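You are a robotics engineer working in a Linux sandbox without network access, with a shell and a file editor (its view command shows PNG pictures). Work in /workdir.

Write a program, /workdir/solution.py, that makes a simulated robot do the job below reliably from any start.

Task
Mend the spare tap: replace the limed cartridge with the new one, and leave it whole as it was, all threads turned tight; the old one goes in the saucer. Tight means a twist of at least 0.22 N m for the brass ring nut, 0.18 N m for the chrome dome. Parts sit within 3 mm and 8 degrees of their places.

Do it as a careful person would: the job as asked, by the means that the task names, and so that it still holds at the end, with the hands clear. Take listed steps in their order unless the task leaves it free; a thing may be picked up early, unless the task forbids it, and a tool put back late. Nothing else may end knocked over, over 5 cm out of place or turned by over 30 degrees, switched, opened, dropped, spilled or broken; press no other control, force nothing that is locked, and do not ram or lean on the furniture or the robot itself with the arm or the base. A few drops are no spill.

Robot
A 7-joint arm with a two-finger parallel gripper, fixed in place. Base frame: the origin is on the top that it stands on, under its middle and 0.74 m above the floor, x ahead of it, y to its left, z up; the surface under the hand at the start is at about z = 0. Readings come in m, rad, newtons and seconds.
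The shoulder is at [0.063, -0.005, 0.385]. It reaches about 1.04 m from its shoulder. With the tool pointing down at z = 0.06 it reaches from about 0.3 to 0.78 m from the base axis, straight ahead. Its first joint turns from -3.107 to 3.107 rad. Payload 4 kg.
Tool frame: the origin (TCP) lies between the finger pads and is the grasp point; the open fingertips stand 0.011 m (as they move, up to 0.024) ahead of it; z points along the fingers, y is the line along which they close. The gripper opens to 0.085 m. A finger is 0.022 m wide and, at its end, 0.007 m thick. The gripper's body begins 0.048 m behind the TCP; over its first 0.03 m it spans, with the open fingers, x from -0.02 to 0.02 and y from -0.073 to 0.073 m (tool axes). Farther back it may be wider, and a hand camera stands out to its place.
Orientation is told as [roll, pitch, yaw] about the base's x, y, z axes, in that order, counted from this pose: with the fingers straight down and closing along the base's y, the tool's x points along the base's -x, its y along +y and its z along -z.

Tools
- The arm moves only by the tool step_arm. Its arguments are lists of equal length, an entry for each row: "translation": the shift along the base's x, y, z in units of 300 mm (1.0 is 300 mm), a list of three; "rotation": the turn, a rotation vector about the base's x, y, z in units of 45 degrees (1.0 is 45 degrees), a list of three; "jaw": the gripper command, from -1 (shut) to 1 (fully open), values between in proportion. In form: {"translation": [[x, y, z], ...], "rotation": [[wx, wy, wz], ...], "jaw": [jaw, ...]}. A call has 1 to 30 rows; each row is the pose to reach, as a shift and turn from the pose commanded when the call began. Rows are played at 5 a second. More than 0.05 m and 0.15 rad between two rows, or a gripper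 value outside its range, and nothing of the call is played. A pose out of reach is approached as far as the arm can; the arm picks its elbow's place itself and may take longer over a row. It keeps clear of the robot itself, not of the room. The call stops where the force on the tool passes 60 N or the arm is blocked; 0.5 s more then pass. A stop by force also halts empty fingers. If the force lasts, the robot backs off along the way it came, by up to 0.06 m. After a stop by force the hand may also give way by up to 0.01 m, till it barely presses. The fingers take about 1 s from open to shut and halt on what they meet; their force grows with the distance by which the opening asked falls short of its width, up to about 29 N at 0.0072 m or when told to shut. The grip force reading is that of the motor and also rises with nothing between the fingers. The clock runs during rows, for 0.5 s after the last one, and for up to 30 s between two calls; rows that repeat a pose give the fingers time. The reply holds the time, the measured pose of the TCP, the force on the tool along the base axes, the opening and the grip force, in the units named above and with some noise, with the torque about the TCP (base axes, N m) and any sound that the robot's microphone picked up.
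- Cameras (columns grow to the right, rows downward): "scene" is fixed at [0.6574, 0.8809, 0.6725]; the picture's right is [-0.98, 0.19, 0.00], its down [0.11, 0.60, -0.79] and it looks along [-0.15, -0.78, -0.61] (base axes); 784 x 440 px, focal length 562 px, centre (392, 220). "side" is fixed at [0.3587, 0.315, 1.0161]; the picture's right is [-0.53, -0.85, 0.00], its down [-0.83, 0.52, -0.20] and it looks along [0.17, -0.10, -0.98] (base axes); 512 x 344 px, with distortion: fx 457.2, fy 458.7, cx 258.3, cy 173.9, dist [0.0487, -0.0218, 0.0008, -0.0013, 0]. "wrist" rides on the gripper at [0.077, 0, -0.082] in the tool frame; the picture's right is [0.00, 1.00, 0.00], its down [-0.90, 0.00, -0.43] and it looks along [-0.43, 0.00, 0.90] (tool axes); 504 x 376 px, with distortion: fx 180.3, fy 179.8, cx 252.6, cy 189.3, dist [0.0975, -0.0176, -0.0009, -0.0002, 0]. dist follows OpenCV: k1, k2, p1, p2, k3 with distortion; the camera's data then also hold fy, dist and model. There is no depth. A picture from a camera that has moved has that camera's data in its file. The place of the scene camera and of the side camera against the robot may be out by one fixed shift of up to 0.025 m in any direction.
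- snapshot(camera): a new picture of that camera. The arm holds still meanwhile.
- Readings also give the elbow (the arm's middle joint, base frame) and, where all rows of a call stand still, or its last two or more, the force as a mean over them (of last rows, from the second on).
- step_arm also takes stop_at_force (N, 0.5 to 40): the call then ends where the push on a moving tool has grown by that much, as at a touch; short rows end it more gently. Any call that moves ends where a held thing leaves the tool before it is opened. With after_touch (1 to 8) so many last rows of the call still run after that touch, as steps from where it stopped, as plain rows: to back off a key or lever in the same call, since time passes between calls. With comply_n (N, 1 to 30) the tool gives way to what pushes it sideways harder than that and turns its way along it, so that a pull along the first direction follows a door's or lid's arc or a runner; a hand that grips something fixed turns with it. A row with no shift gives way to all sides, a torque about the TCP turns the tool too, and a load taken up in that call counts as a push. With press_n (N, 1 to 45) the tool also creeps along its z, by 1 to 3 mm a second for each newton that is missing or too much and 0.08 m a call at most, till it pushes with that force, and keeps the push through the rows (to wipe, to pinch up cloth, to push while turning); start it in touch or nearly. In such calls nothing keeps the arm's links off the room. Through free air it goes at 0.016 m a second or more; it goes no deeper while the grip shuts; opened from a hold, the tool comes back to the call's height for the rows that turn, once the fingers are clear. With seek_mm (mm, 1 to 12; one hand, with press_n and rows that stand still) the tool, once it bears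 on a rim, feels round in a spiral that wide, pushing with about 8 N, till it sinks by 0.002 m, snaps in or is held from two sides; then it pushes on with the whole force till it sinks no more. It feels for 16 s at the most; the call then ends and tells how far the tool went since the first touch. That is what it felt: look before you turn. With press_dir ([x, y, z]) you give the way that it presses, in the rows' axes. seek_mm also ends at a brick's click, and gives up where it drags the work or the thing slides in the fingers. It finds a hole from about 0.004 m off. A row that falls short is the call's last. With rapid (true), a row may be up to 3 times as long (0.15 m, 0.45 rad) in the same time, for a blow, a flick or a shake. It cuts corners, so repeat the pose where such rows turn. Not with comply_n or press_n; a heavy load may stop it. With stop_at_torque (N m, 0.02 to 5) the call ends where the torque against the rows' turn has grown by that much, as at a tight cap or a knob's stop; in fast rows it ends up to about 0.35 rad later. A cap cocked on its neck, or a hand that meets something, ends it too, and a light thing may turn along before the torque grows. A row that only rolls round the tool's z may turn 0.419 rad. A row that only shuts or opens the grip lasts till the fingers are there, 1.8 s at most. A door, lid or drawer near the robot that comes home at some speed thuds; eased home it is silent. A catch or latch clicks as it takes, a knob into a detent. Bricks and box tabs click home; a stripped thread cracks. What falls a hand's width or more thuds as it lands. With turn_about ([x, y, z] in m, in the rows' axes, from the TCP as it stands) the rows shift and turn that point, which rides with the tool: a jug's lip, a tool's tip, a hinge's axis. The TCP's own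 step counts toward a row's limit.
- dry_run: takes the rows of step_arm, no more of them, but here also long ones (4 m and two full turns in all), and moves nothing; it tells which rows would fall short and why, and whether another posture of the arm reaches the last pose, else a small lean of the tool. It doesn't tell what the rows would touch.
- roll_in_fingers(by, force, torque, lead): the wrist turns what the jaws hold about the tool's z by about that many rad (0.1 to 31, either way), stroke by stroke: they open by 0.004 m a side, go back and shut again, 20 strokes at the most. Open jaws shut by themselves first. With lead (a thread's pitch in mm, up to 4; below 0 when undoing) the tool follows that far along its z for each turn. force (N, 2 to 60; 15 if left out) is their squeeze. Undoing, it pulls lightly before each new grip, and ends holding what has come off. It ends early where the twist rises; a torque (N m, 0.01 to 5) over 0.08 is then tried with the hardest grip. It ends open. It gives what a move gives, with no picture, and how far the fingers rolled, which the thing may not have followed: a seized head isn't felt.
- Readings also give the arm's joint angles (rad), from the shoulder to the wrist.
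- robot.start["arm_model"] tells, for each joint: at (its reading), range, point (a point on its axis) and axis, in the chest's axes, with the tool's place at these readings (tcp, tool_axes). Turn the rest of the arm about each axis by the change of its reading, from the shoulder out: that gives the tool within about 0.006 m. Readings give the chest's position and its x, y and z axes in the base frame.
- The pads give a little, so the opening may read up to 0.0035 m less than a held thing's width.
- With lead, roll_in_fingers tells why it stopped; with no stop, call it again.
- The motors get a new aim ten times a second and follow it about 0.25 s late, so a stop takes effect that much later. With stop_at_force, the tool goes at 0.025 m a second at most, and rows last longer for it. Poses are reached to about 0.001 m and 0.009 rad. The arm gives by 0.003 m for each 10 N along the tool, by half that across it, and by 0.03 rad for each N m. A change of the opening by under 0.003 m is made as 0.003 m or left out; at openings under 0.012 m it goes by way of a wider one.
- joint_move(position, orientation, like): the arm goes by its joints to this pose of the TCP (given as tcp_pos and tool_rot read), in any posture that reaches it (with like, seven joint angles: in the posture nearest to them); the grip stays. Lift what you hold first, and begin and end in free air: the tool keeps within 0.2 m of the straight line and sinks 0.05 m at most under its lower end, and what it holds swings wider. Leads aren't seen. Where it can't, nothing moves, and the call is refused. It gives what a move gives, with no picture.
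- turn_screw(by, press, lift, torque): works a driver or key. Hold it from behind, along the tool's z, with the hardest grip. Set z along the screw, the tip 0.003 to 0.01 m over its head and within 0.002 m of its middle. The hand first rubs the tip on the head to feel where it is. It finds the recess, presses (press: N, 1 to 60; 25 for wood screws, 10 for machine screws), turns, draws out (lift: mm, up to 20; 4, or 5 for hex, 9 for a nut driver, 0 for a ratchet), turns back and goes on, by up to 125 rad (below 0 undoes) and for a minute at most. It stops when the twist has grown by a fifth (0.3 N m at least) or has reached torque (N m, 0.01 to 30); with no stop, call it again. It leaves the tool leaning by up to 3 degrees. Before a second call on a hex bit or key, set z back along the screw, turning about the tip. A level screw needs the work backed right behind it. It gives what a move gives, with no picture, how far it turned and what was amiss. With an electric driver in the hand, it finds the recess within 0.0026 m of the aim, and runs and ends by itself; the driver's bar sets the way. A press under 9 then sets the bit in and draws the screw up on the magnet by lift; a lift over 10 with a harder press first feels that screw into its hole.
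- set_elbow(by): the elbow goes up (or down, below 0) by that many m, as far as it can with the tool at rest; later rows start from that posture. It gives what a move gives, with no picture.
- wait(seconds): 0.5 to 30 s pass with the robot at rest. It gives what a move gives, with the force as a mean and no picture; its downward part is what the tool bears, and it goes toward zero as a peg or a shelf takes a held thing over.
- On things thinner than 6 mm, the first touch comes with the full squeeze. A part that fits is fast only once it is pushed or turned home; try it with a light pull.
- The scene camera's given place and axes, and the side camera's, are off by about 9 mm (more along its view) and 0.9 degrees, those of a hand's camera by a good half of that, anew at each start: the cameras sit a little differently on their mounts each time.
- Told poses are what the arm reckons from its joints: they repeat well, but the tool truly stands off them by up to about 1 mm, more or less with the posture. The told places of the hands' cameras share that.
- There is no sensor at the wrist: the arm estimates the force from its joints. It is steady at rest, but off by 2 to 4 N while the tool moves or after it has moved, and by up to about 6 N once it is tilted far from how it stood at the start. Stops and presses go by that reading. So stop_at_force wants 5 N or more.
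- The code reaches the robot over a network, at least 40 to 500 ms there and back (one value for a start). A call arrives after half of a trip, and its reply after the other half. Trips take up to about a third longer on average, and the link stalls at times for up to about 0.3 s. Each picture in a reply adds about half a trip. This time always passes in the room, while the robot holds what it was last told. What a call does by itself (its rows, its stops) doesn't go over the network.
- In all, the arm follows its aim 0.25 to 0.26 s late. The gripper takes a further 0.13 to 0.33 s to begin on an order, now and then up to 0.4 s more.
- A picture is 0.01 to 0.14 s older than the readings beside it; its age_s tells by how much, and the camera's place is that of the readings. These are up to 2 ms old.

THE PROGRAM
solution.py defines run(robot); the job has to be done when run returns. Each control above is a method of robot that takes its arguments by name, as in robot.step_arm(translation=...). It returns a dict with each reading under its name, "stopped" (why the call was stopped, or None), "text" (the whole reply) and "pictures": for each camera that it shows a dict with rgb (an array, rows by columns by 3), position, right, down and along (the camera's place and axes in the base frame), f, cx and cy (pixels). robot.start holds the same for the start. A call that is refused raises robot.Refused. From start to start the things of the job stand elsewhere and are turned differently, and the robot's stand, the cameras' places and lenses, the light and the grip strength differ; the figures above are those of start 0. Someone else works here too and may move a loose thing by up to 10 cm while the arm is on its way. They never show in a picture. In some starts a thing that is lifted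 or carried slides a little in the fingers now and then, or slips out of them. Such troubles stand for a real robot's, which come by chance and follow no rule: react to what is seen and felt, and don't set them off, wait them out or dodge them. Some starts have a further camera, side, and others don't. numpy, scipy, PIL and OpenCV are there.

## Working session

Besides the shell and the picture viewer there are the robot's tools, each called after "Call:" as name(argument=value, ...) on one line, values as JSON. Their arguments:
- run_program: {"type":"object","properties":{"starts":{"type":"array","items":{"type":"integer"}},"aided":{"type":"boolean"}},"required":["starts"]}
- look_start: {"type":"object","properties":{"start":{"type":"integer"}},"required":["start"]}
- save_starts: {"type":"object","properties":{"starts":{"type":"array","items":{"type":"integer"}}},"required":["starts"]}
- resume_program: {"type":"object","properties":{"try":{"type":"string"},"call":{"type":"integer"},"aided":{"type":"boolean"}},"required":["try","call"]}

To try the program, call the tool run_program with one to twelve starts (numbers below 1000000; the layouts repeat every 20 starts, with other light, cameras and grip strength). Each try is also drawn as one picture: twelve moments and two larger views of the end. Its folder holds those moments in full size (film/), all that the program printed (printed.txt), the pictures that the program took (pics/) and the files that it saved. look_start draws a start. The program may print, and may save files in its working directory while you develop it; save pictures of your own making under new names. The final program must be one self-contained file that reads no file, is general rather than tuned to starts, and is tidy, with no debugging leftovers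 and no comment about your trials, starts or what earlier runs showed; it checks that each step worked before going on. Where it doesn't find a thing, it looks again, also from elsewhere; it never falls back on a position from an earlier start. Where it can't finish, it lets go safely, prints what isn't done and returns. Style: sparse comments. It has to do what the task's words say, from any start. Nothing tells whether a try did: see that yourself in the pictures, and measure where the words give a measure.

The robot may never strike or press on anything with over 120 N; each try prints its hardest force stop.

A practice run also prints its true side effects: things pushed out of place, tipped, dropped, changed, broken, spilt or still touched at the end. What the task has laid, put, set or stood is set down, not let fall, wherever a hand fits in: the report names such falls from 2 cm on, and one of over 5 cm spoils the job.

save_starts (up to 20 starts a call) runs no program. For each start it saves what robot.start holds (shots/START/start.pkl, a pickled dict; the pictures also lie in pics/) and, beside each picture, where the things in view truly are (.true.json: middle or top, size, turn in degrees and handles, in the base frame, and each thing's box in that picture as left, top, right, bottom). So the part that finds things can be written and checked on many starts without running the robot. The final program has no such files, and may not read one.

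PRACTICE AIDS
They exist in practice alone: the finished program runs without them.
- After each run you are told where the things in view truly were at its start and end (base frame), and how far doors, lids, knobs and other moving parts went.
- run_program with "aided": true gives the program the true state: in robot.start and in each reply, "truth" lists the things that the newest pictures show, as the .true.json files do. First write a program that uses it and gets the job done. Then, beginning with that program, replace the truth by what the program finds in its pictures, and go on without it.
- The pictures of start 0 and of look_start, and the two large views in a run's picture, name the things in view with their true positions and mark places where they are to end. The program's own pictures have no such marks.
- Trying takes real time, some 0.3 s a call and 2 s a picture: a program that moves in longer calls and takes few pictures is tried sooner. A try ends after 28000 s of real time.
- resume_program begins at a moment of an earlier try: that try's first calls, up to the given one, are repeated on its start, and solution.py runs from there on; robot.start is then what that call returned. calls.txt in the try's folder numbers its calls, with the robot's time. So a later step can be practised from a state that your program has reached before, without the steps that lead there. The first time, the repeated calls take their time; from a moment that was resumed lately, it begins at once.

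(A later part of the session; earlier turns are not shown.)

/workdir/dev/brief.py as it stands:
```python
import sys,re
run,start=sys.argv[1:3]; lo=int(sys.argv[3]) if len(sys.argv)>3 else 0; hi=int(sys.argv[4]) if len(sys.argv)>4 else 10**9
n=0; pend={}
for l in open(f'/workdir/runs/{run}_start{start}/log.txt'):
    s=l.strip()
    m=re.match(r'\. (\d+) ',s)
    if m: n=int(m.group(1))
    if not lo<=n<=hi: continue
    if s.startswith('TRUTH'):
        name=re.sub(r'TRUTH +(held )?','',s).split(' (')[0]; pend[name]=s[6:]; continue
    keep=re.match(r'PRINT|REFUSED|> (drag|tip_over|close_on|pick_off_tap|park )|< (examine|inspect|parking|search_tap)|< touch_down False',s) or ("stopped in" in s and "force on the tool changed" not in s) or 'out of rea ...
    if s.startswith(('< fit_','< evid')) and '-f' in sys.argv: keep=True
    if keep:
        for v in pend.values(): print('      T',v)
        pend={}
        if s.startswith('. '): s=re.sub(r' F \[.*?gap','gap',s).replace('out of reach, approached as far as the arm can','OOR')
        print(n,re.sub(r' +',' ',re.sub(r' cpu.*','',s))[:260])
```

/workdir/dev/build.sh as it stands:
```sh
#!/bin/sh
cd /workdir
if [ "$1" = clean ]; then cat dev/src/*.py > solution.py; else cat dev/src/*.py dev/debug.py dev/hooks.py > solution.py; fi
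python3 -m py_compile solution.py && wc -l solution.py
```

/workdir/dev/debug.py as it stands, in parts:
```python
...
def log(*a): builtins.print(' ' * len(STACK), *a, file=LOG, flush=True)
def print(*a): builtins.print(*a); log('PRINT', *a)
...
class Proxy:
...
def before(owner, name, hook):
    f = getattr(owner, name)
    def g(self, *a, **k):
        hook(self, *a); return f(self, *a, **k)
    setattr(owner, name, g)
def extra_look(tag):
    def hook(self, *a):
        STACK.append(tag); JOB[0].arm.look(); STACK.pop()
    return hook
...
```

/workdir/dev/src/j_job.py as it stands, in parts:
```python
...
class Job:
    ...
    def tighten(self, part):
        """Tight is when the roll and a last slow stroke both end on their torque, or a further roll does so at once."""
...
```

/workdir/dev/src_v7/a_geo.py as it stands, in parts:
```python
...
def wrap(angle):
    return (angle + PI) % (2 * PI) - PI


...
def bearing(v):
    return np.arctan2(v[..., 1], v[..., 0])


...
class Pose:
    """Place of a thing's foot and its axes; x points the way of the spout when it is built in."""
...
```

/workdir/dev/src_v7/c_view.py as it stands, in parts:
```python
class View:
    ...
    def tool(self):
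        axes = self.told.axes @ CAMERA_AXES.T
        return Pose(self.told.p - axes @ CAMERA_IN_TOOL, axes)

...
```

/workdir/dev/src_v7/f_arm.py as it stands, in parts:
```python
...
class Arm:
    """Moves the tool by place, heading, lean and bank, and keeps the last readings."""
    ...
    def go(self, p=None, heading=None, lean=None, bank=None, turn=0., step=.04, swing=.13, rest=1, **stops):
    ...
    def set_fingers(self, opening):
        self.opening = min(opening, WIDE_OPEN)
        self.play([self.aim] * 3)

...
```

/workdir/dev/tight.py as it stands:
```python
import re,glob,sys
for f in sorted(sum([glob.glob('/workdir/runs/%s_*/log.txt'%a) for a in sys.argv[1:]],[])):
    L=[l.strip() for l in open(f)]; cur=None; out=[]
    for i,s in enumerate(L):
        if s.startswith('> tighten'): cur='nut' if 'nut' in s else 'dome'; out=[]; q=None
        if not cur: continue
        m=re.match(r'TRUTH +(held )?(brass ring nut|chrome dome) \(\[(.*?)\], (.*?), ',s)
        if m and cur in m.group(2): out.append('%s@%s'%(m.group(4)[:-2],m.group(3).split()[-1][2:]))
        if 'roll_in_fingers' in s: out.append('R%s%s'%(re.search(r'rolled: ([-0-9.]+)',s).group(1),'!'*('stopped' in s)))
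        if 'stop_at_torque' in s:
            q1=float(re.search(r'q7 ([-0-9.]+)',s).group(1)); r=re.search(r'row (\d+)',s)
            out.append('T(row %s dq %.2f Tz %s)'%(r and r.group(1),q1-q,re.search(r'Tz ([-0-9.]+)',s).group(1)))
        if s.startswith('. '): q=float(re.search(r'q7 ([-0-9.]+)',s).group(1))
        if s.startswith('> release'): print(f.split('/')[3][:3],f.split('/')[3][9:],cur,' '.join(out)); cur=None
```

```bash
cd /workdir; grep -v "spare tap\|saucer\|scrap" runs/039_start65/log.txt | sed 's/ F \[.*\] Tz/ Tz/' | cut -c1-250
```

```text
 TRUTH  new cartridge ([0.031, 0.454, 0.139], -113.0, 0)
 TRUTH  chrome dome ([0.193, 0.595, 0.019], -151.0, 0)
 TRUTH  chrome lever ([0.162, 0.37, 0.016], -105.0, 0)
 > tighten ( nut)
  . 1 roll_in_fingers {'by': 25, 'force': 30, 'lead': 1.5, 'torque': 0.3} t 831.3 [0.0329, 0.455, 0.1452] Tz -0.02 gap 0.0707 q7 -1.393 el -0.04 fingers rolled: 7.156 // strokes: 5 // stopped: the twist at the wrist rose to the torque asked for
  > grip_afresh ( 0.1485 1.0000)
   . 2 step_arm  t 833.0 [0.0329, 0.455, 0.1452] Tz -0.02 gap 0.0661 q7 -1.393 el -0.04 
   . 3 step_arm  t 834.0 [0.0329, 0.4549, 0.1487] Tz -0.11 gap 0.0661 q7 -1.393 el -0.04 
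   . 4 step_arm  t 835.1 [0.0329, 0.4548, 0.1485] Tz -0.12 gap 0.0661 q7 -1.393 el -0.04 
   . 5 step_arm  t 838.3 [0.0334, 0.4547, 0.1481] Tz 0.04 gap 0.0661 q7 0.333 el -0.15 
   . 6 step_arm  t 839.4 [0.0316, 0.4552, 0.1482] Tz 0.05 gap 0.0661 q7 0.33 el -0.15 
   . 7 step_arm  t 841.3 [0.0312, 0.4545, 0.1483] Tz 0.1 gap 0.0483 q7 0.332 el -0.15 
  . 8 step_arm {'stop_at_torque': 0.5} t 843.0 [0.031, 0.4547, 0.1482] Tz -0.24 gap 0.0483 q7 0.298 el -0.15 stopped in row 4: the torque grew by the amount asked; the commanded pose is now the measured one
  > holds_fast ()
   . 9 step_arm  t 844.6 [0.031, 0.4546, 0.1483] Tz 0.01 gap 0.0483 q7 0.302 el -0.15 
   . 10 step_arm  t 845.7 [0.031, 0.4546, 0.1483] Tz 0.31 gap 0.0483 q7 0.302 el -0.15 
  < holds_fast True cpu 0.0
 AGAIN
 . 11 roll_in_fingers {'by': 25, 'force': 30, 'lead': 1.5, 'torque': 0.3} t 859.2 [0.031, 0.4549, 0.1482] Tz -0.03 gap 0.0718 q7 0.122 el -0.13 fingers rolled: 0.192 // strokes: 2 // stopped: the twist at the wrist rose to the torque asked for
 the twist at the wrist rose to the torque asked for
 > grip_afresh ( 0.1485 1.0000)
  . 12 step_arm  t 860.8 [0.031, 0.4549, 0.1481] Tz -0.03 gap 0.0661 q7 0.122 el -0.13 
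  . 13 step_arm  t 861.9 [0.031, 0.4549, 0.1481] Tz -0.03 gap 0.0661 q7 0.122 el -0.13 
  . 14 step_arm  t 862.9 [0.031, 0.4549, 0.1481] Tz -0.03 gap 0.0661 q7 0.122 el -0.13 
  . 15 step_arm  t 864.2 [0.0312, 0.4553, 0.1485] Tz -0.12 gap 0.0661 q7 0.344 el -0.15 
  . 16 step_arm  t 865.2 [0.0317, 0.4548, 0.1486] Tz -0.21 gap 0.0661 q7 0.342 el -0.15 
  . 17 step_arm  t 867.3 [0.0313, 0.4546, 0.1486] Tz -0.02 gap 0.0483 q7 0.342 el -0.15 
 . 18 step_arm {'stop_at_torque': 0.5} t 872.5 [0.0313, 0.4547, 0.1484] Tz -0.15 gap 0.0475 q7 0.143 el -0.13 stopped in row 15: the torque grew by the amount asked; the commanded pose is now the measured one
 . 19 roll_in_fingers {'by': 25, 'force': 30, 'lead': 1.5, 'torque': 0.3} t 885.2 [0.0312, 0.4546, 0.1485] Tz -0.16 gap 0.0707 q7 0.133 el -0.13 fingers rolled: 0.017 // strokes: 2 // stopped: the twist at the wrist rose to the torque asked for
 the twist at the wrist rose to the torque asked for
 > grip_afresh ( 0.1485 1.0000)
  . 20 step_arm  t 886.9 [0.0311, 0.4545, 0.1485] Tz -0.16 gap 0.0661 q7 0.133 el -0.13 
  . 21 step_arm  t 888.0 [0.0311, 0.4546, 0.1485] Tz -0.17 gap 0.0661 q7 0.133 el -0.13 
  . 22 step_arm  t 889.0 [0.0311, 0.4545, 0.1485] Tz -0.16 gap 0.0661 q7 0.133 el -0.13 
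  . 23 step_arm  t 890.3 [0.0313, 0.454, 0.1489] Tz -0.15 gap 0.0661 q7 0.333 el -0.14 
  . 24 step_arm  t 891.3 [0.0313, 0.455, 0.1487] Tz 0.07 gap 0.0661 q7 0.335 el -0.14 
  . 25 step_arm  t 893.7 [0.0312, 0.4545, 0.1488] Tz 0.14 gap 0.0483 q7 0.34 el -0.14 
 . 26 step_arm {'stop_at_torque': 0.5} t 899.5 [0.0314, 0.4545, 0.1483] Tz 0.09 gap 0.0475 q7 0.134 el -0.13 stopped in row 16: the torque grew by the amount asked; the commanded pose is now the measured one
 . 27 roll_in_fingers {'by': 25, 'force': 30, 'lead': 1.5, 'torque': 0.3} t 911.8 [0.0316, 0.4542, 0.148] Tz -0.14 gap 0.0707 q7 0.138 el -0.13 fingers rolled: 0.0 // strokes: 2 // stopped: the twist at the wrist rose to the torque asked for
 the twist at the wrist rose to the torque asked for
 > grip_afresh ( 0.1485 1.0000)
  . 28 step_arm  t 913.5 [0.0316, 0.4542, 0.148] Tz -0.14 gap 0.0661 q7 0.138 el -0.13 
  . 29 step_arm  t 914.5 [0.0316, 0.4542, 0.148] Tz -0.13 gap 0.0661 q7 0.138 el -0.13 
  . 30 step_arm  t 915.6 [0.0316, 0.4542, 0.148] Tz -0.13 gap 0.0661 q7 0.138 el -0.13 
  . 31 step_arm  t 916.8 [0.0313, 0.4543, 0.1487] Tz -0.14 gap 0.0661 q7 0.344 el -0.14 
  . 32 step_arm  t 917.9 [0.0313, 0.4543, 0.1488] Tz -0.15 gap 0.0661 q7 0.344 el -0.14 
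  . 33 step_arm  t 918.9 [0.0326, 0.4555, 0.1486] Tz -0.14 gap 0.0661 q7 0.347 el -0.14 
  . 34 step_arm  t 921.3 [0.0315, 0.4542, 0.1486] Tz 0.1 gap 0.0483 q7 0.36 el -0.14 
 . 35 step_arm {'stop_at_torque': 0.5} t 922.5 [0.0322, 0.4539, 0.1485] Tz -0.02 gap 0.0483 q7 0.346 el -0.14 stopped in row 3: the torque grew by the amount asked; the commanded pose is now the measured one
```

```bash
cd /workdir; cat > dev/hooks.py <<'E'
def run(robot):
    proxy = Proxy(robot); job = JOB[0] = Job(proxy)
    class B: tap = Pose([.0317, .4549, 0.], 0.)
    job.eyes.bench = B
    job.hand.part, job.hand.width, job.hand.square = job.nut, .0475, True
    job.arm.opening = job.arm.gap
    g, r = job.grip_afresh, job.arm.roll_in_fingers
    def skip(*a): job.grip_afresh = g
    def first(**k): job.arm.roll_in_fingers = r; log(job.arm.reply['stopped']); return 16.1
    job.grip_afresh = skip; job.arm.lower = lambda *a: None; job.arm.roll_in_fingers = first
    job.nut.threaded = 15.6
    job.tighten(job.nut)
    job.arm.set_fingers(.07)
E
dev/build.sh
```

```text
1753 solution.py
```

Call:
resume_program(try="031_start65", call=366, aided=true)

```text
start 65: the program ran to its end; ended at 872 s after 17 calls; force stops 0; side effects: none; picture: runs/040_start65/film.png
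truly, at the start (base frame, m): spare tap body middle [0.05, 0.497, 0.067], turned -113.0 degrees; new cartridge middle [0.131, 0.251, 0.033], turned -73.0 degrees; chrome dome middle [0.032, 0.454, 0.137], turned -113.0 degrees; chrome lever middle [0.046, 0.488, 0.173], turned -113.0 degrees; scrap top [0.139, 0.793, 0.005], turned -55.0 degrees; spare tap leaflet middle [0.334, 0.27, 0.133], turned -93.0 degrees
truly, at the end (base frame, m): spare tap body middle [0.051, 0.497, 0.067], turned -113.0 degrees; new cartridge middle [0.031, 0.454, 0.139], turned -113.0 degrees; brass ring nut middle [0.032, 0.454, 0.133], turned -178.0 degrees; chrome dome middle [0.193, 0.595, 0.019], turned -151.0 degrees; chrome lever middle [0.162, 0.37, 0.016], turned -105.0 degrees; limed cartridge middle [0.137, 0.791, 0.038], turned -95.0 degrees; scrap top [0.139, 0.793, 0.005], turned -55.0 degrees; spare tap leaflet middle [0.334, 0.27, 0.133], turned -93.0 degrees; saucer middle [0.139, 0.793, 0.011], turned -55.0 degrees
```

```bash
cd /workdir; grep -v "spare tap\|saucer\|scrap" runs/040_start65/log.txt | sed 's/ F \[.*\] Tz/ Tz/' | cut -c1-250
```

```text
 TRUTH  new cartridge ([0.031, 0.454, 0.139], -113.0, 0)
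 TRUTH  brass ring nut ([0.032, 0.454, 0.133], -177.0, 0)
 TRUTH  chrome dome ([0.193, 0.595, 0.019], -151.0, 0)
 TRUTH  chrome lever ([0.162, 0.37, 0.016], -105.0, 0)
 TRUTH  limed cartridge ([0.137, 0.791, 0.038], -95.0, 0)
 > tighten ( nut)
  the twist at the wrist rose to the torque asked for
  > grip_afresh ( 0.1485 1.0000)
   . 1 step_arm  t 829.5 [0.0316, 0.4543, 0.1455] Tz -0.04 gap 0.0661 q7 -0.766 el -0.08 
   . 2 step_arm  t 830.5 [0.0317, 0.4543, 0.1484] Tz -0.13 gap 0.0661 q7 -0.78 el -0.08 
   . 3 step_arm  t 831.6 [0.0317, 0.4542, 0.1482] Tz -0.14 gap 0.0661 q7 -0.78 el -0.08 
   . 4 step_arm  t 834.1 [0.0316, 0.4542, 0.1479] Tz -0.01 gap 0.0661 q7 0.34 el -0.15 
   . 5 step_arm  t 835.1 [0.0316, 0.4552, 0.1481] Tz 0.02 gap 0.0661 q7 0.342 el -0.15 
   . 6 step_arm  t 837.0 [0.0315, 0.4547, 0.1484] Tz -0.17 gap 0.0483 q7 0.342 el -0.15 
  . 7 step_arm {'stop_at_torque': 0.5} t 843.0 [0.0315, 0.4549, 0.1482] Tz 0.56 gap 0.0479 q7 0.079 el -0.13 
  . 8 roll_in_fingers {'by': 25, 'force': 30, 'lead': 1.5, 'torque': 0.3} t 855.1 [0.0315, 0.4548, 0.148] Tz -0.02 gap 0.0711 q7 0.087 el -0.13 fingers rolled: 0.0 // strokes: 2 // stopped: the twist at the wrist rose to the torque asked for
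  > grip_afresh ( 0.1485 1.0000)
   . 9 step_arm  t 856.7 [0.0315, 0.4548, 0.148] Tz -0.02 gap 0.0654 q7 0.087 el -0.13 
   . 10 step_arm  t 857.8 [0.0315, 0.4548, 0.148] Tz -0.02 gap 0.0654 q7 0.087 el -0.13 
   . 11 step_arm  t 858.9 [0.0315, 0.4548, 0.148] Tz -0.02 gap 0.0654 q7 0.087 el -0.13 
   . 12 step_arm  t 860.1 [0.0317, 0.4549, 0.1481] Tz 0.0 gap 0.0654 q7 0.344 el -0.15 
   . 13 step_arm  t 862.5 [0.0316, 0.4542, 0.1485] Tz -0.15 gap 0.0483 q7 0.344 el -0.15 
  . 14 step_arm {'stop_at_torque': 0.5} t 867.3 [0.0312, 0.4546, 0.1483] Tz 0.4 gap 0.0479 q7 0.073 el -0.13 
  > holds_fast ()
   . 15 step_arm  t 869.0 [0.0313, 0.4546, 0.1484] Tz -0.07 gap 0.0479 q7 0.07 el -0.13 
   . 16 step_arm  t 870.0 [0.0313, 0.4546, 0.1484] Tz -0.27 gap 0.0479 q7 0.068 el -0.13 
  < holds_fast True cpu 0.0
 . 17 step_arm  t 871.9 [0.0314, 0.4545, 0.1482] Tz -0.13 gap 0.0703 q7 0.065 el -0.13 
```

```bash
cd /workdir; cat > dev/hooks.py <<'E'
before(Hand, 'let_go', extra_look('recover'))
_roll = Arm.roll_in_fingers; COUNT = [0]
def fake(self, **how):
    COUNT[0] += 1
    if COUNT[0] == 1:
        r = _roll(self, **dict(how, by=7))
        if not self.reply['stopped']: self.reply = dict(self.reply, stopped='the arm has no room for the strokes')
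        return r
    return _roll(self, **how)
Arm.roll_in_fingers = fake
E
dev/build.sh
```

```text
1750 solution.py
```

Call:
run_program(starts=[125,145,165,120,121,122,124,129,130,131,139,159], aided=true)

```text
start 125: the program ran to its end; ended at 1061 s after 467 calls; force stops 0; side effects: none; picture: runs/041_start125/film.png
truly, at the start (base frame, m): spare tap body middle [0.05, 0.497, 0.067], turned -113.0 degrees; new cartridge middle [0.131, 0.251, 0.033], turned -73.0 degrees; chrome dome middle [0.032, 0.454, 0.137], turned -113.0 degrees; chrome lever middle [0.046, 0.488, 0.173], turned -113.0 degrees; scrap top [0.139, 0.793, 0.005], turned -55.0 degrees
truly, at the end (base frame, m): spare tap body middle [0.05, 0.497, 0.067], turned -113.0 degrees; new cartridge middle [0.031, 0.454, 0.139], turned -113.0 degrees; chrome dome middle [0.032, 0.455, 0.137], turned -36.0 degrees; chrome lever middle [0.047, 0.488, 0.173], turned -114.0 degrees; limed cartridge middle [0.137, 0.791, 0.038], turned -95.0 degrees; scrap top [0.139, 0.793, 0.005], turned -55.0 degrees; saucer middle [0.139, 0.793, 0.011], turned -55.0 degrees
Done.
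t 1061.2 calls 463 pics 64

start 145: the program ran to its end; ended at 998 s after 419 calls; force stops 0; side effects: none; picture: runs/041_start145/film.png
truly, at the start (base frame, m): spare tap body middle [0.05, 0.497, 0.067], turned -113.0 degrees; new cartridge middle [0.131, 0.251, 0.033], turned -73.0 degrees; chrome dome middle [0.032, 0.454, 0.137], turned -113.0 degrees; chrome lever middle [0.046, 0.488, 0.173], turned -113.0 degrees; scrap top [0.139, 0.793, 0.005], turned -55.0 degrees; spare tap leaflet middle [0.334, 0.27, 0.133], turned -93.0 degrees
truly, at the end (base frame, m): spare tap body middle [0.05, 0.497, 0.067], turned -113.0 degrees; new cartridge middle [0.032, 0.454, 0.139], turned -113.0 degrees; chrome dome middle [0.032, 0.454, 0.137], turned -44.0 degrees; chrome lever middle [0.046, 0.488, 0.173], turned -114.0 degrees; limed cartridge middle [0.138, 0.79, 0.038], turned -95.0 degrees; scrap top [0.139, 0.793, 0.005], turned -55.0 degrees; saucer middle [0.139, 0.793, 0.011], turned -55.0 degrees
Done.
t 998.0 calls 417 pics 52

start 165: the program ran to its end; ended at 1531 s after 560 calls; force stops 0; side effects: none; picture: runs/041_start165/film.png
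truly, at the start (base frame, m): spare tap body middle [0.05, 0.497, 0.067], turned -113.0 degrees; new cartridge middle [0.131, 0.251, 0.033], turned -73.0 degrees; chrome dome middle [0.032, 0.454, 0.137], turned -113.0 degrees; chrome lever middle [0.046, 0.488, 0.173], turned -113.0 degrees; scrap top [0.139, 0.793, 0.005], turned -55.0 degrees
truly, at the end (base frame, m): spare tap body middle [0.05, 0.498, 0.067], turned -113.0 degrees; new cartridge middle [0.031, 0.453, 0.139], turned -114.0 degrees; chrome dome middle [0.032, 0.455, 0.137], turned -12.0 degrees; chrome lever middle [0.046, 0.488, 0.173], turned -113.0 degrees; limed cartridge middle [0.137, 0.791, 0.038], turned -95.0 degrees; scrap top [0.139, 0.793, 0.005], turned -55.0 degrees; saucer middle [0.139, 0.793, 0.011], turned -55.0 degrees
find the things: the move was stopped (out of reach)
fit the nut: the move was stopped (left the tool)
fit the nut: the fingers did not find the nut
Done.
t 1531.3 calls 559 pics 79

start 120: the program ran to its end; ended at 933 s after 412 calls; force stops 0; side effects: none; picture: runs/041_start120/film.png
truly, at the start (base frame, m): spare tap body middle [0.511, 0.239, 0.067], turned -106.0 degrees; new cartridge middle [0.401, 0.024, 0.033], turned -150.0 degrees; chrome dome middle [0.498, 0.194, 0.137], turned -106.0 degrees; chrome lever middle [0.508, 0.229, 0.173], turned -106.0 degrees; scrap top [0.772, 0.332, 0.005], turned -108.0 degrees; spare tap leaflet middle [0.585, -0.141, 0.133], turned -146.0 degrees
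truly, at the end (base frame, m): spare tap body middle [0.511, 0.238, 0.067], turned -106.0 degrees; new cartridge middle [0.498, 0.193, 0.139], turned -106.0 degrees; chrome dome middle [0.498, 0.193, 0.137], turned -114.0 degrees; chrome lever middle [0.508, 0.229, 0.173], turned -105.0 degrees; limed cartridge middle [0.773, 0.33, 0.038], turned -65.0 degrees; scrap top [0.772, 0.332, 0.005], turned -108.0 degrees; saucer middle [0.772, 0.332, 0.011], turned -108.0 degrees
Done.
t 933.1 calls 412 pics 52

start 121: the program ran to its end; ended at 1165 s after 518 calls; force stops 0; side effects: none; picture: runs/041_start121/film.png
truly, at the start (base frame, m): spare tap body middle [0.468, -0.118, 0.067], turned 149.0 degrees; new cartridge middle [0.21, -0.195, 0.033], turned 170.0 degrees; chrome dome middle [0.428, -0.094, 0.137], turned 149.0 degrees; chrome lever middle [0.459, -0.113, 0.173], turned 149.0 degrees; scrap top [0.738, -0.199, 0.005], turned 170.0 degrees; spare tap leaflet middle [0.262, -0.4, 0.133], turned -175.0 degrees
truly, at the end (base frame, m): spare tap body middle [0.468, -0.118, 0.067], turned 149.0 degrees; new cartridge middle [0.427, -0.093, 0.139], turned 150.0 degrees; chrome dome middle [0.428, -0.094, 0.137], turned -158.0 degrees; chrome lever middle [0.459, -0.113, 0.173], turned 149.0 degrees; limed cartridge middle [0.737, -0.199, 0.038], turned 163.0 degrees; scrap top [0.738, -0.199, 0.005], turned 170.0 degrees; saucer middle [0.738, -0.199, 0.011], turned 170.0 degrees
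take off the nut: the move was stopped (left the tool)
take off the nut: the move was stopped (left the tool)
Done.
t 1165.0 calls 518 pics 68

start 122: the program ran to its end; ended at 1000 s after 443 calls; force stops 0; side effects: none; picture: runs/041_start122/film.png
truly, at the start (base frame, m): spare tap body middle [0.61, 0.098, 0.067], turned -137.0 degrees; new cartridge middle [0.432, 0.038, 0.033], turned -129.0 degrees; chrome dome middle [0.576, 0.066, 0.137], turned -137.0 degrees; chrome lever middle [0.602, 0.091, 0.173], turned -137.0 degrees; scrap top [0.809, 0.334, 0.005], turned -114.0 degrees; spare tap leaflet middle [0.634, -0.165, 0.133], turned -134.0 degrees
truly, at the end (base frame, m): spare tap body middle [0.61, 0.098, 0.067], turned -137.0 degrees; new cartridge middle [0.575, 0.066, 0.139], turned -137.0 degrees; chrome dome middle [0.576, 0.067, 0.137], turned -20.0 degrees; chrome lever middle [0.602, 0.091, 0.173], turned -137.0 degrees; limed cartridge middle [0.806, 0.333, 0.038], turned -156.0 degrees; scrap top [0.809, 0.334, 0.005], turned -114.0 degrees; saucer middle [0.809, 0.334, 0.011], turned -114.0 degrees
Done.
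t 1000.1 calls 443 pics 62

start 124: the program ran to its end; ended at 1145 s after 462 calls; force stops 0; side effects: none; picture: runs/041_start124/film.png
truly, at the start (base frame, m): spare tap body middle [0.526, 0.313, 0.067], turned -101.0 degrees; new cartridge middle [0.356, 0.178, 0.033], turned -155.0 degrees; chrome dome middle [0.517, 0.267, 0.137], turned -101.0 degrees; chrome lever middle [0.524, 0.303, 0.173], turned -101.0 degrees; scrap top [0.719, 0.452, 0.005], turned -137.0 degrees; spare tap leaflet middle [0.635, 0.051, 0.133], turned -132.0 degrees
truly, at the end (base frame, m): spare tap body middle [0.526, 0.313, 0.067], turned -101.0 degrees; new cartridge middle [0.517, 0.266, 0.139], turned -101.0 degrees; chrome dome middle [0.517, 0.267, 0.137], turned -70.0 degrees; chrome lever middle [0.524, 0.303, 0.173], turned -101.0 degrees; limed cartridge middle [0.719, 0.45, 0.038], turned -55.0 degrees; scrap top [0.719, 0.452, 0.005], turned -137.0 degrees; saucer middle [0.719, 0.452, 0.011], turned -137.0 degrees; spare tap leaflet middle [0.635, 0.051, 0.133], turned -132.0 degrees
Done.
t 1144.9 calls 462 pics 65

start 129: the program ran to its end; ended at 1079 s after 414 calls; force stops 0; side effects: none; picture: runs/041_start129/film.png
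truly, at the start (base frame, m): spare tap body middle [0.524, 0.342, 0.067], turned -157.0 degrees; new cartridge middle [0.393, 0.127, 0.033], turned -119.0 degrees; chrome dome middle [0.481, 0.324, 0.137], turned -157.0 degrees; chrome lever middle [0.514, 0.338, 0.173], turned -157.0 degrees; scrap top [0.748, 0.484, 0.005], turned -130.0 degrees
truly, at the end (base frame, m): spare tap body middle [0.524, 0.342, 0.067], turned -157.0 degrees; new cartridge middle [0.48, 0.324, 0.139], turned -157.0 degrees; chrome dome middle [0.481, 0.324, 0.137], turned 167.0 degrees; chrome lever middle [0.514, 0.338, 0.173], turned -157.0 degrees; limed cartridge middle [0.744, 0.483, 0.038], turned -145.0 degrees; scrap top [0.748, 0.484, 0.005], turned -130.0 degrees; saucer middle [0.748, 0.484, 0.011], turned -130.0 degrees
Done.
t 1078.8 calls 414 pics 52

start 130: the program ran to its end; ended at 1252 s after 501 calls; force stops 0; side effects: none; picture: runs/041_start130/film.png
truly, at the start (base frame, m): spare tap body middle [0.588, 0.194, 0.067], turned -139.0 degrees; new cartridge middle [0.432, 0.098, 0.033], turned -145.0 degrees; chrome dome middle [0.553, 0.164, 0.137], turned -139.0 degrees; chrome lever middle [0.58, 0.187, 0.173], turned -139.0 degrees; scrap top [0.815, 0.447, 0.005], turned -146.0 degrees
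truly, at the end (base frame, m): spare tap body middle [0.588, 0.194, 0.067], turned -139.0 degrees; new cartridge middle [0.552, 0.163, 0.139], turned -139.0 degrees; chrome dome middle [0.553, 0.164, 0.137], turned -33.0 degrees; chrome lever middle [0.58, 0.188, 0.173], turned -138.0 degrees; limed cartridge middle [0.813, 0.446, 0.038], turned -149.0 degrees; scrap top [0.815, 0.447, 0.005], turned -146.0 degrees; saucer middle [0.815, 0.447, 0.011], turned -146.0 degrees; spare tap leaflet middle [0.724, -0.001, 0.133], turned -139.0 degrees
fit the lever: the fingers did not find the lever
Done.
t 1252.1 calls 501 pics 68

start 131: the program ran to its end; ended at 900 s after 411 calls; force stops 0; side effects: none; picture: runs/041_start131/film.png
truly, at the start (base frame, m): spare tap body middle [0.519, 0.233, 0.067], turned -123.0 degrees; new cartridge middle [0.357, 0.097, 0.033], turned -123.0 degrees; chrome dome middle [0.493, 0.194, 0.137], turned -123.0 degrees; chrome lever middle [0.513, 0.225, 0.173], turned -123.0 degrees; scrap top [0.721, 0.369, 0.005], turned -153.0 degrees
truly, at the end (base frame, m): spare tap body middle [0.519, 0.233, 0.067], turned -123.0 degrees; new cartridge middle [0.492, 0.193, 0.139], turned -124.0 degrees; chrome dome middle [0.493, 0.194, 0.137], turned -103.0 degrees; chrome lever middle [0.513, 0.224, 0.173], turned -124.0 degrees; limed cartridge middle [0.721, 0.37, 0.038], turned -150.0 degrees; scrap top [0.721, 0.369, 0.005], turned -153.0 degrees; saucer middle [0.721, 0.369, 0.011], turned -153.0 degrees; spare tap leaflet middle [0.597, -0.045, 0.133], turned -129.0 degrees
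Done.
t 900.1 calls 411 pics 52

start 139: the program ran to its end; ended at 857 s after 408 calls; force stops 0; side effects: none; picture: runs/041_start139/film.png
truly, at the start (base frame, m): spare tap body middle [0.388, 0.258, 0.067], turned 21.0 degrees; new cartridge middle [0.645, 0.297, 0.033], turned 7.0 degrees; chrome dome middle [0.431, 0.275, 0.137], turned 21.0 degrees; chrome lever middle [0.397, 0.261, 0.173], turned 21.0 degrees; scrap top [0.105, 0.341, 0.005], turned 27.0 degrees
truly, at the end (base frame, m): spare tap body middle [0.388, 0.258, 0.067], turned 21.0 degrees; new cartridge middle [0.432, 0.275, 0.139], turned 22.0 degrees; chrome dome middle [0.431, 0.275, 0.137], turned 120.0 degrees; chrome lever middle [0.397, 0.261, 0.173], turned 21.0 degrees; limed cartridge middle [0.105, 0.342, 0.038], turned 83.0 degrees; scrap top [0.105, 0.341, 0.005], turned 27.0 degrees; saucer middle [0.105, 0.341, 0.011], turned 27.0 degrees
Done.
t 856.5 calls 408 pics 55

start 159: the program ran to its end; ended at 1293 s after 510 calls; force stops 0; side effects: none; picture: runs/041_start159/film.png
truly, at the start (base frame, m): spare tap body middle [0.388, 0.257, 0.067], turned 21.0 degrees; new cartridge middle [0.645, 0.297, 0.033], turned 7.0 degrees; chrome dome middle [0.431, 0.274, 0.137], turned 21.0 degrees; chrome lever middle [0.397, 0.261, 0.173], turned 21.0 degrees; scrap top [0.105, 0.341, 0.005], turned 27.0 degrees
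truly, at the end (base frame, m): spare tap body middle [0.388, 0.257, 0.067], turned 21.0 degrees; new cartridge middle [0.432, 0.275, 0.139], turned 22.0 degrees; chrome dome middle [0.431, 0.274, 0.137], turned 117.0 degrees; chrome lever middle [0.397, 0.262, 0.173], turned 20.0 degrees; limed cartridge middle [0.106, 0.341, 0.038], turned 83.0 degrees; scrap top [0.105, 0.341, 0.005], turned 27.0 degrees; saucer middle [0.105, 0.341, 0.011], turned 27.0 degrees
find the things: the move was stopped (out of reach)
Done.
t 1293.3 calls 510 pics 71
```

```bash
cd /workdir; python3 dev/tight.py 041 | sort -k3,3 -s | cut -c1-170
```

```text
041 120 dome -111@137 R12.147! -114@137 T(row 4 dq -0.04 Tz 0.14)
041 121 dome -156@137 R12.147! -158@137 T(row 4 dq -0.03 Tz -0.09)
041 122 dome -20@137 R12.252! T(row 18 dq -0.24 Tz 0.03)
041 124 dome -65@137 R12.235! -70@137 T(row 7 dq -0.07 Tz -0.23)
041 125 dome -31@137 R12.444! -36@137 T(row 8 dq -0.10 Tz -0.09)
041 129 dome 169@137 R12.235! 167@137 T(row 4 dq -0.03 Tz 0.11)
041 130 dome -31@137 R12.409! -33@137 T(row 4 dq -0.03 Tz -0.09)
041 131 dome -101@137 R12.409! -103@137 T(row 4 dq -0.03 Tz -0.11)
041 139 dome 121@137 R12.409! T(row 3 dq -0.02 Tz -0.03)
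041 145 dome -42@137 R12.444! -44@137 T(row 15 dq -0.21 Tz -0.09)
041 159 dome 119@137 R12.427! 117@137 T(row 3 dq -0.02 Tz 0.12)
041 165 dome -8@137 R12.444! -12@137 T(row 8 dq -0.10 Tz 0.06)
041 120 nut -152@136 R6.999 -127@134 R11.938! -130@133 T(row None dq -0.25 Tz 0.58) R0.192! T(row 11 dq -0.14 Tz 0.0)
041 121 nut 126@136 R6.999 152@134 R11.833! T(row 5 dq -0.04 Tz -0.11)
041 122 nut 149@136 R6.999 170@133 R12.2! 168@133 T(row 12 dq -0.15 Tz 0.42)
041 124 nut 168@136 R6.999 -169@133 R12.2! -171@133 T(row None dq -0.27 Tz 0.48) -173@133 R7.33! T(row 15 dq -0.20 Tz 0.2)
041 125 nut 164@136 R6.999 -168@134 R12.13! -173@134 T(row 11 dq -0.14 Tz -0.22)
041 129 nut 122@136 R6.999 150@134 R11.938! 144@133 T(row None dq -0.27 Tz 0.08) 142@133 R0.0! 140@133 T(row None dq -0.27 Tz 0.16)
041 130 nut -110@136 R6.999 -88@133 R11.938! T(row 7 dq -0.07 Tz -0.09)
041 131 nut 155@136 R6.999 -178@134 R11.938! 176@133 T(row None dq -0.25 Tz 0.53) 174@133 R0.0! T(row 4 dq -0.02 Tz -0.13)
041 139 nut -65@136 R6.999 -38@134 R12.113! T(row 3 dq -0.03 Tz 0.01) -40@134
041 145 nut -129@136 R6.999 -105@133 R12.147! T(row 10 dq -0.13 Tz 0.06)
041 159 nut -15@136 R6.999 6@133 R11.659! T(row 4 dq -0.02 Tz -0.06)
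041 165 nut -114@136 R6.999 -93@133 R11.711! T(row 3 dq -0.01 Tz 0.1)
```

```bash
cd /workdir; grep -n "torque" dev/exp*.py dev/aided1.py | cut -c1-200 | head -20; for s in 165 159; do grep -n "out of reach" runs/041_start$s/log.txt | head -3 | cut -c1-280; done; python3 dev/brief.py 041 159 0 150 | head -30
```

```text
dev/exp1.py:6:        print(n, 't', a.o['time'], 'p', a.p, 'F', a.o.get('mean force', a.F), 'Tz', a.o['torque'][2], 'gap', a.gap, 'q7 %.2f' % a.q[6], (a.o['stopped'] or '')[:70], extra(a.o))
dev/exp2.py:6:        w = [robot.wait(seconds=.5)['torque'][2] for _ in range(3)]
dev/exp2.py:7:        s = '%s Tz %.2f %s gap %.4f h %.1f %s %s' % (n, o['torque'][2], w, a.gap, h, (o['stopped'] or '')[:70], extra(o))
dev/exp5.py:5:        print(n, 'h %.1f' % np.degrees(bearing(arm.tool.axes[:, 1])), 'Tz', arm.reply['torque'][2], 'gap', arm.gap, 'grip', arm.reply['gripper_force'], t)
dev/exp6.py:7:        skip = ('time', 'tcp_pos', 'tool_rot', 'contact_force', 'torque:', 'finger_gap', 'gripper_force', 'joint', 'elbow', 'chest', 'mean force')
dev/aided1.py:113:            o = roll(a, by=25, force=30, lead=1.5, torque=tq)
11:   . 2 step_arm  t 6.6 [0.0033, 0.4319, 0.4297] F [-2.3, 1.0, 0.4] Tz 0.16 gap 0.0851 q7 0.979 el 0.18 out of reach, approached as far as the arm can: row 9 (row 9: the arm would meet the robot's body; short by 0.01 m and 0.035 rad)
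12: PRINT find the things: the move was stopped (out of reach)
644:     . 351 step_arm {'stop_at_force': 8.0} t 754.4 [0.0253, 0.2949, 0.1978] F [-0.5, -2.3, -0.3] Tz 0.23 gap 0.0349 q7 -3.046 el -0.01 out of reach, approached as far as the arm can: row 2 (row 2: the arm would meet the robot's body; short by 0.037 m and 0.0 rad)
12:   . 2 step_arm  t 6.2 [0.3825, 0.2994, 0.4305] F [-1.4, 1.2, -0.3] Tz 0.05 gap 0.0853 q7 -0.347 el -0.18 out of reach, approached as far as the arm can: row 18 (row 18: joint 1 at its end (1 is at the shoulder); short by 0.009 m and 0.052 rad)
13: PRINT find the things: the move was stopped (out of reach)
      T  spare tap body ([0.388, 0.257, 0.067], 21.0, 0)
      T  new cartridge ([0.645, 0.297, 0.033], 7.0, 0)
      T  chrome dome ([0.431, 0.274, 0.137], 21.0, 0)
      T  chrome lever ([0.397, 0.261, 0.173], 21.0, 0)
      T  scrap ([0.105, 0.341, 0.005], 27.0, None)
      T  spare tap leaflet ([0.47, 0.53, 0.133], 0.0, 0)
2 . 2 step_arm t 6.2 [0.3825, 0.2994, 0.4305]gap 0.0853 q7 -0.347 el -0.18 OOR: row 18 (row 18: joint 1 at its end (1 is at the shoulder); short by 0.009 m and 0.052 rad)
2 PRINT find the things: the move was stopped (out of reach)
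      T  saucer ([0.105, 0.341, 0.011], 27.0, 0)
57 < inspect True
62 > close_on ( lever G(0.4311 0.2743 0.1810 h-2.97 l0.00 o0.067 b0.00) 0.0380)
      T held chrome lever ([0.398, 0.261, 0.227], 21.0, 0)
71 > park ()
71 < parking ([0.4911 0.1243 0. ] 0.2826)
      T  chrome lever ([0.523, 0.142, 0.016], -151.0, 0)
      T  brass ring nut ([0.431, 0.274, 0.134], 21.0, 0)
      T  limed cartridge ([0.432, 0.275, 0.139], 21.0, 0)
82 < inspect True
85 > close_on ( dome G(0.4312 0.2743 0.1450 h-5.57 l0.00 o0.078 b0.00) 0.0380)
      T held chrome dome ([0.431, 0.274, 0.227], -165.0, 0)
142 > park ()
142 < parking ([0.4012 0.0443 0. ] 0.1302)
```

```bash
cd /workdir; cat > dev/hooks.py <<'E'
def run(robot):
    arm = Arm(robot); arm.opening = arm.gap + .018; arm.set_fingers(arm.opening); arm.set_fingers(0.)
    name = 'brass ring nut' if arm.gap < .05 else 'chrome dome'
    def yaw(): return [t['yaw'] for t in arm.reply.get('truth') or [] if t['name'] == name]
    h0 = bearing(arm.tool.axes[:, 1]); out = []
    for k in range(16):
        out.append('%.3f/%.2f/%s' % (wrap(bearing(arm.tool.axes[:, 1]) - h0), arm.reply['torque'][2], yaw()))
        arm.go(turn=-.006, rest=4)
    builtins.print(name, 'grip', arm.reply['gripper_force'], ' '.join(out))
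E
dev/build.sh; for r in 038_start112 038_start123 041_start129 041_start159; do echo $r $(grep -B1 "> release" runs/$r/log.txt >/dev/null; grep -A4 "stop_at_torque" runs/$r/log.txt | grep -o "^ *\. [0-9]* step_arm {'stop_at_t" | tr -dc '0-9\n' | tr '\n' ' '); done
```

```text
1749 solution.py
038_start112 317 352
038_start123 366 403
041_start129 330 337 372
041_start159 426 463
```

Call:
resume_program(try="038_start112", call=319, aided=true)

```text
start 112: the program ran to its end; ended at 671 s after 18 calls; force stops 0; side effects: tp nut is still touched; picture: runs/042_start112/film.png
truly, at the start (base frame, m): spare tap body middle [0.622, 0.269, 0.067], turned 158.0 degrees; new cartridge middle [0.455, 0.068, 0.033], turned -134.0 degrees; chrome dome middle [0.579, 0.287, 0.137], turned 158.0 degrees; chrome lever middle [0.612, 0.273, 0.173], turned 158.0 degrees; scrap top [0.776, 0.401, 0.005], turned -140.0 degrees; spare tap leaflet middle [0.752, -0.035, 0.133], turned -133.0 degrees
truly, at the end (base frame, m): spare tap body middle [0.622, 0.269, 0.067], turned 158.0 degrees; new cartridge middle [0.578, 0.287, 0.139], turned 158.0 degrees; brass ring nut middle [0.578, 0.287, 0.133], turned 89.0 degrees; chrome dome middle [0.57, 0.117, 0.019], turned 166.0 degrees; chrome lever middle [0.454, 0.403, 0.016], turned -134.0 degrees; limed cartridge middle [0.776, 0.403, 0.038], turned 119.0 degrees; scrap top [0.776, 0.401, 0.005], turned -140.0 degrees; saucer middle [0.776, 0.401, 0.011], turned -140.0 degrees; spare tap leaflet middle [0.752, -0.035, 0.133], turned -133.0 degrees
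brass ring nut grip 30.7 0.000/-0.01/[] -0.000/0.16/[] -0.002/0.33/[] -0.011/0.40/[] -0.012/-0.08/[] -0.021/0.03/[] -0.022/0.36/[] -0.033/0.07/[] -0.038/0.14/[] -0.043/0.19/[] -0.049/0.06/[] -0.056/0.29/[] -0.065/0.06/[] -0.068/-0.05/[] -0.073/0.32/[] -0.080/-0.01/[]
```

Call:
resume_program(try="038_start112", call=354, aided=true)

```text
start 112: the program ran to its end; ended at 783 s after 18 calls; force stops 0; side effects: tp dome is still touched; picture: runs/043_start112/film.png
truly, at the start (base frame, m): spare tap body middle [0.622, 0.269, 0.067], turned 158.0 degrees; new cartridge middle [0.455, 0.068, 0.033], turned -134.0 degrees; chrome dome middle [0.579, 0.287, 0.137], turned 158.0 degrees; chrome lever middle [0.612, 0.273, 0.173], turned 158.0 degrees; scrap top [0.776, 0.401, 0.005], turned -140.0 degrees; spare tap leaflet middle [0.752, -0.035, 0.133], turned -133.0 degrees
truly, at the end (base frame, m): spare tap body middle [0.622, 0.269, 0.067], turned 158.0 degrees; new cartridge middle [0.578, 0.287, 0.139], turned 158.0 degrees; brass ring nut middle [0.578, 0.287, 0.133], turned 90.0 degrees; chrome dome middle [0.578, 0.287, 0.137], turned 175.0 degrees; chrome lever middle [0.454, 0.403, 0.016], turned -134.0 degrees; limed cartridge middle [0.776, 0.403, 0.038], turned 119.0 degrees; scrap top [0.776, 0.401, 0.005], turned -140.0 degrees; saucer middle [0.776, 0.401, 0.011], turned -140.0 degrees; spare tap leaflet middle [0.752, -0.035, 0.133], turned -133.0 degrees
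chrome dome grip 30.8 0.000/0.09/[175.0] 0.000/0.09/[175.0] -0.000/0.37/[175.0] -0.000/0.33/[175.0] -0.002/0.52/[175.0] -0.011/0.66/[175.0] -0.011/0.61/[175.0] -0.018/0.64/[175.0] -0.023/0.69/[175.0] -0.026/0.73/[175.0] -0.030/0.73/[175.0] -0.034/0.82/[175.0] -0.043/0.85/[175.0] -0.043/0.81/[175.0] -0.059/0.75/[175.0] -0.063/0.78/[175.0]
```

Call:
resume_program(try="041_start129", call=339, aided=true)

```text
start 129: the program ran to its end; ended at 896 s after 18 calls; force stops 0; side effects: tp nut is still touched; picture: runs/044_start129/film.png
truly, at the start (base frame, m): spare tap body middle [0.524, 0.342, 0.067], turned -157.0 degrees; new cartridge middle [0.393, 0.127, 0.033], turned -119.0 degrees; chrome dome middle [0.481, 0.324, 0.137], turned -157.0 degrees; chrome lever middle [0.514, 0.338, 0.173], turned -157.0 degrees; scrap top [0.748, 0.484, 0.005], turned -130.0 degrees
truly, at the end (base frame, m): spare tap body middle [0.524, 0.342, 0.067], turned -157.0 degrees; new cartridge middle [0.48, 0.324, 0.139], turned -157.0 degrees; brass ring nut middle [0.481, 0.324, 0.133], turned 140.0 degrees; chrome dome middle [0.32, 0.264, 0.019], turned -124.0 degrees; chrome lever middle [0.422, 0.494, 0.016], turned -125.0 degrees; limed cartridge middle [0.744, 0.483, 0.038], turned -145.0 degrees; scrap top [0.748, 0.484, 0.005], turned -130.0 degrees; saucer middle [0.748, 0.484, 0.011], turned -130.0 degrees; spare tap leaflet middle [0.583, -0.007, 0.133], turned -130.0 degrees
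brass ring nut grip 32.6 0.000/0.20/[] -0.006/0.17/[] -0.007/-0.40/[] -0.009/-0.22/[] -0.018/-0.15/[] -0.020/-0.17/[] -0.029/-0.09/[] -0.034/0.24/[] -0.035/-0.39/[] -0.041/0.39/[] -0.046/-0.29/[] -0.049/-0.09/[] -0.055/-0.10/[] -0.060/0.52/[] -0.072/0.45/[] -0.074/-0.25/[]
```

```bash
cd /workdir; cat dev/exp5.py | cut -c1-200; for d in runs/0[01]*; do if grep -qs "Tz" $d/printed.txt; then echo $d $(wc -l < $d/printed.txt); fi; done
```

```text
def run(robot):
    arm = Arm(robot); arm.opening = 0
    def st(n):
        t = [(t['name'][:3], t['yaw']) for t in robot.snapshot(camera='wrist')['truth'] if 'nut' in t['name'] or 'dome' in t['name'] or 'body' in t['name']]
        print(n, 'h %.1f' % np.degrees(bearing(arm.tool.axes[:, 1])), 'Tz', arm.reply['torque'][2], 'gap', arm.gap, 'grip', arm.reply['gripper_force'], t)
    st('start')
    for k in range(12):
        arm.go(turn=-.04, rest=2); st('turn')
    arm.set_fingers(.07); st('open')
runs/009_start6 40
runs/010_start8 27
runs/011_start8 32
```

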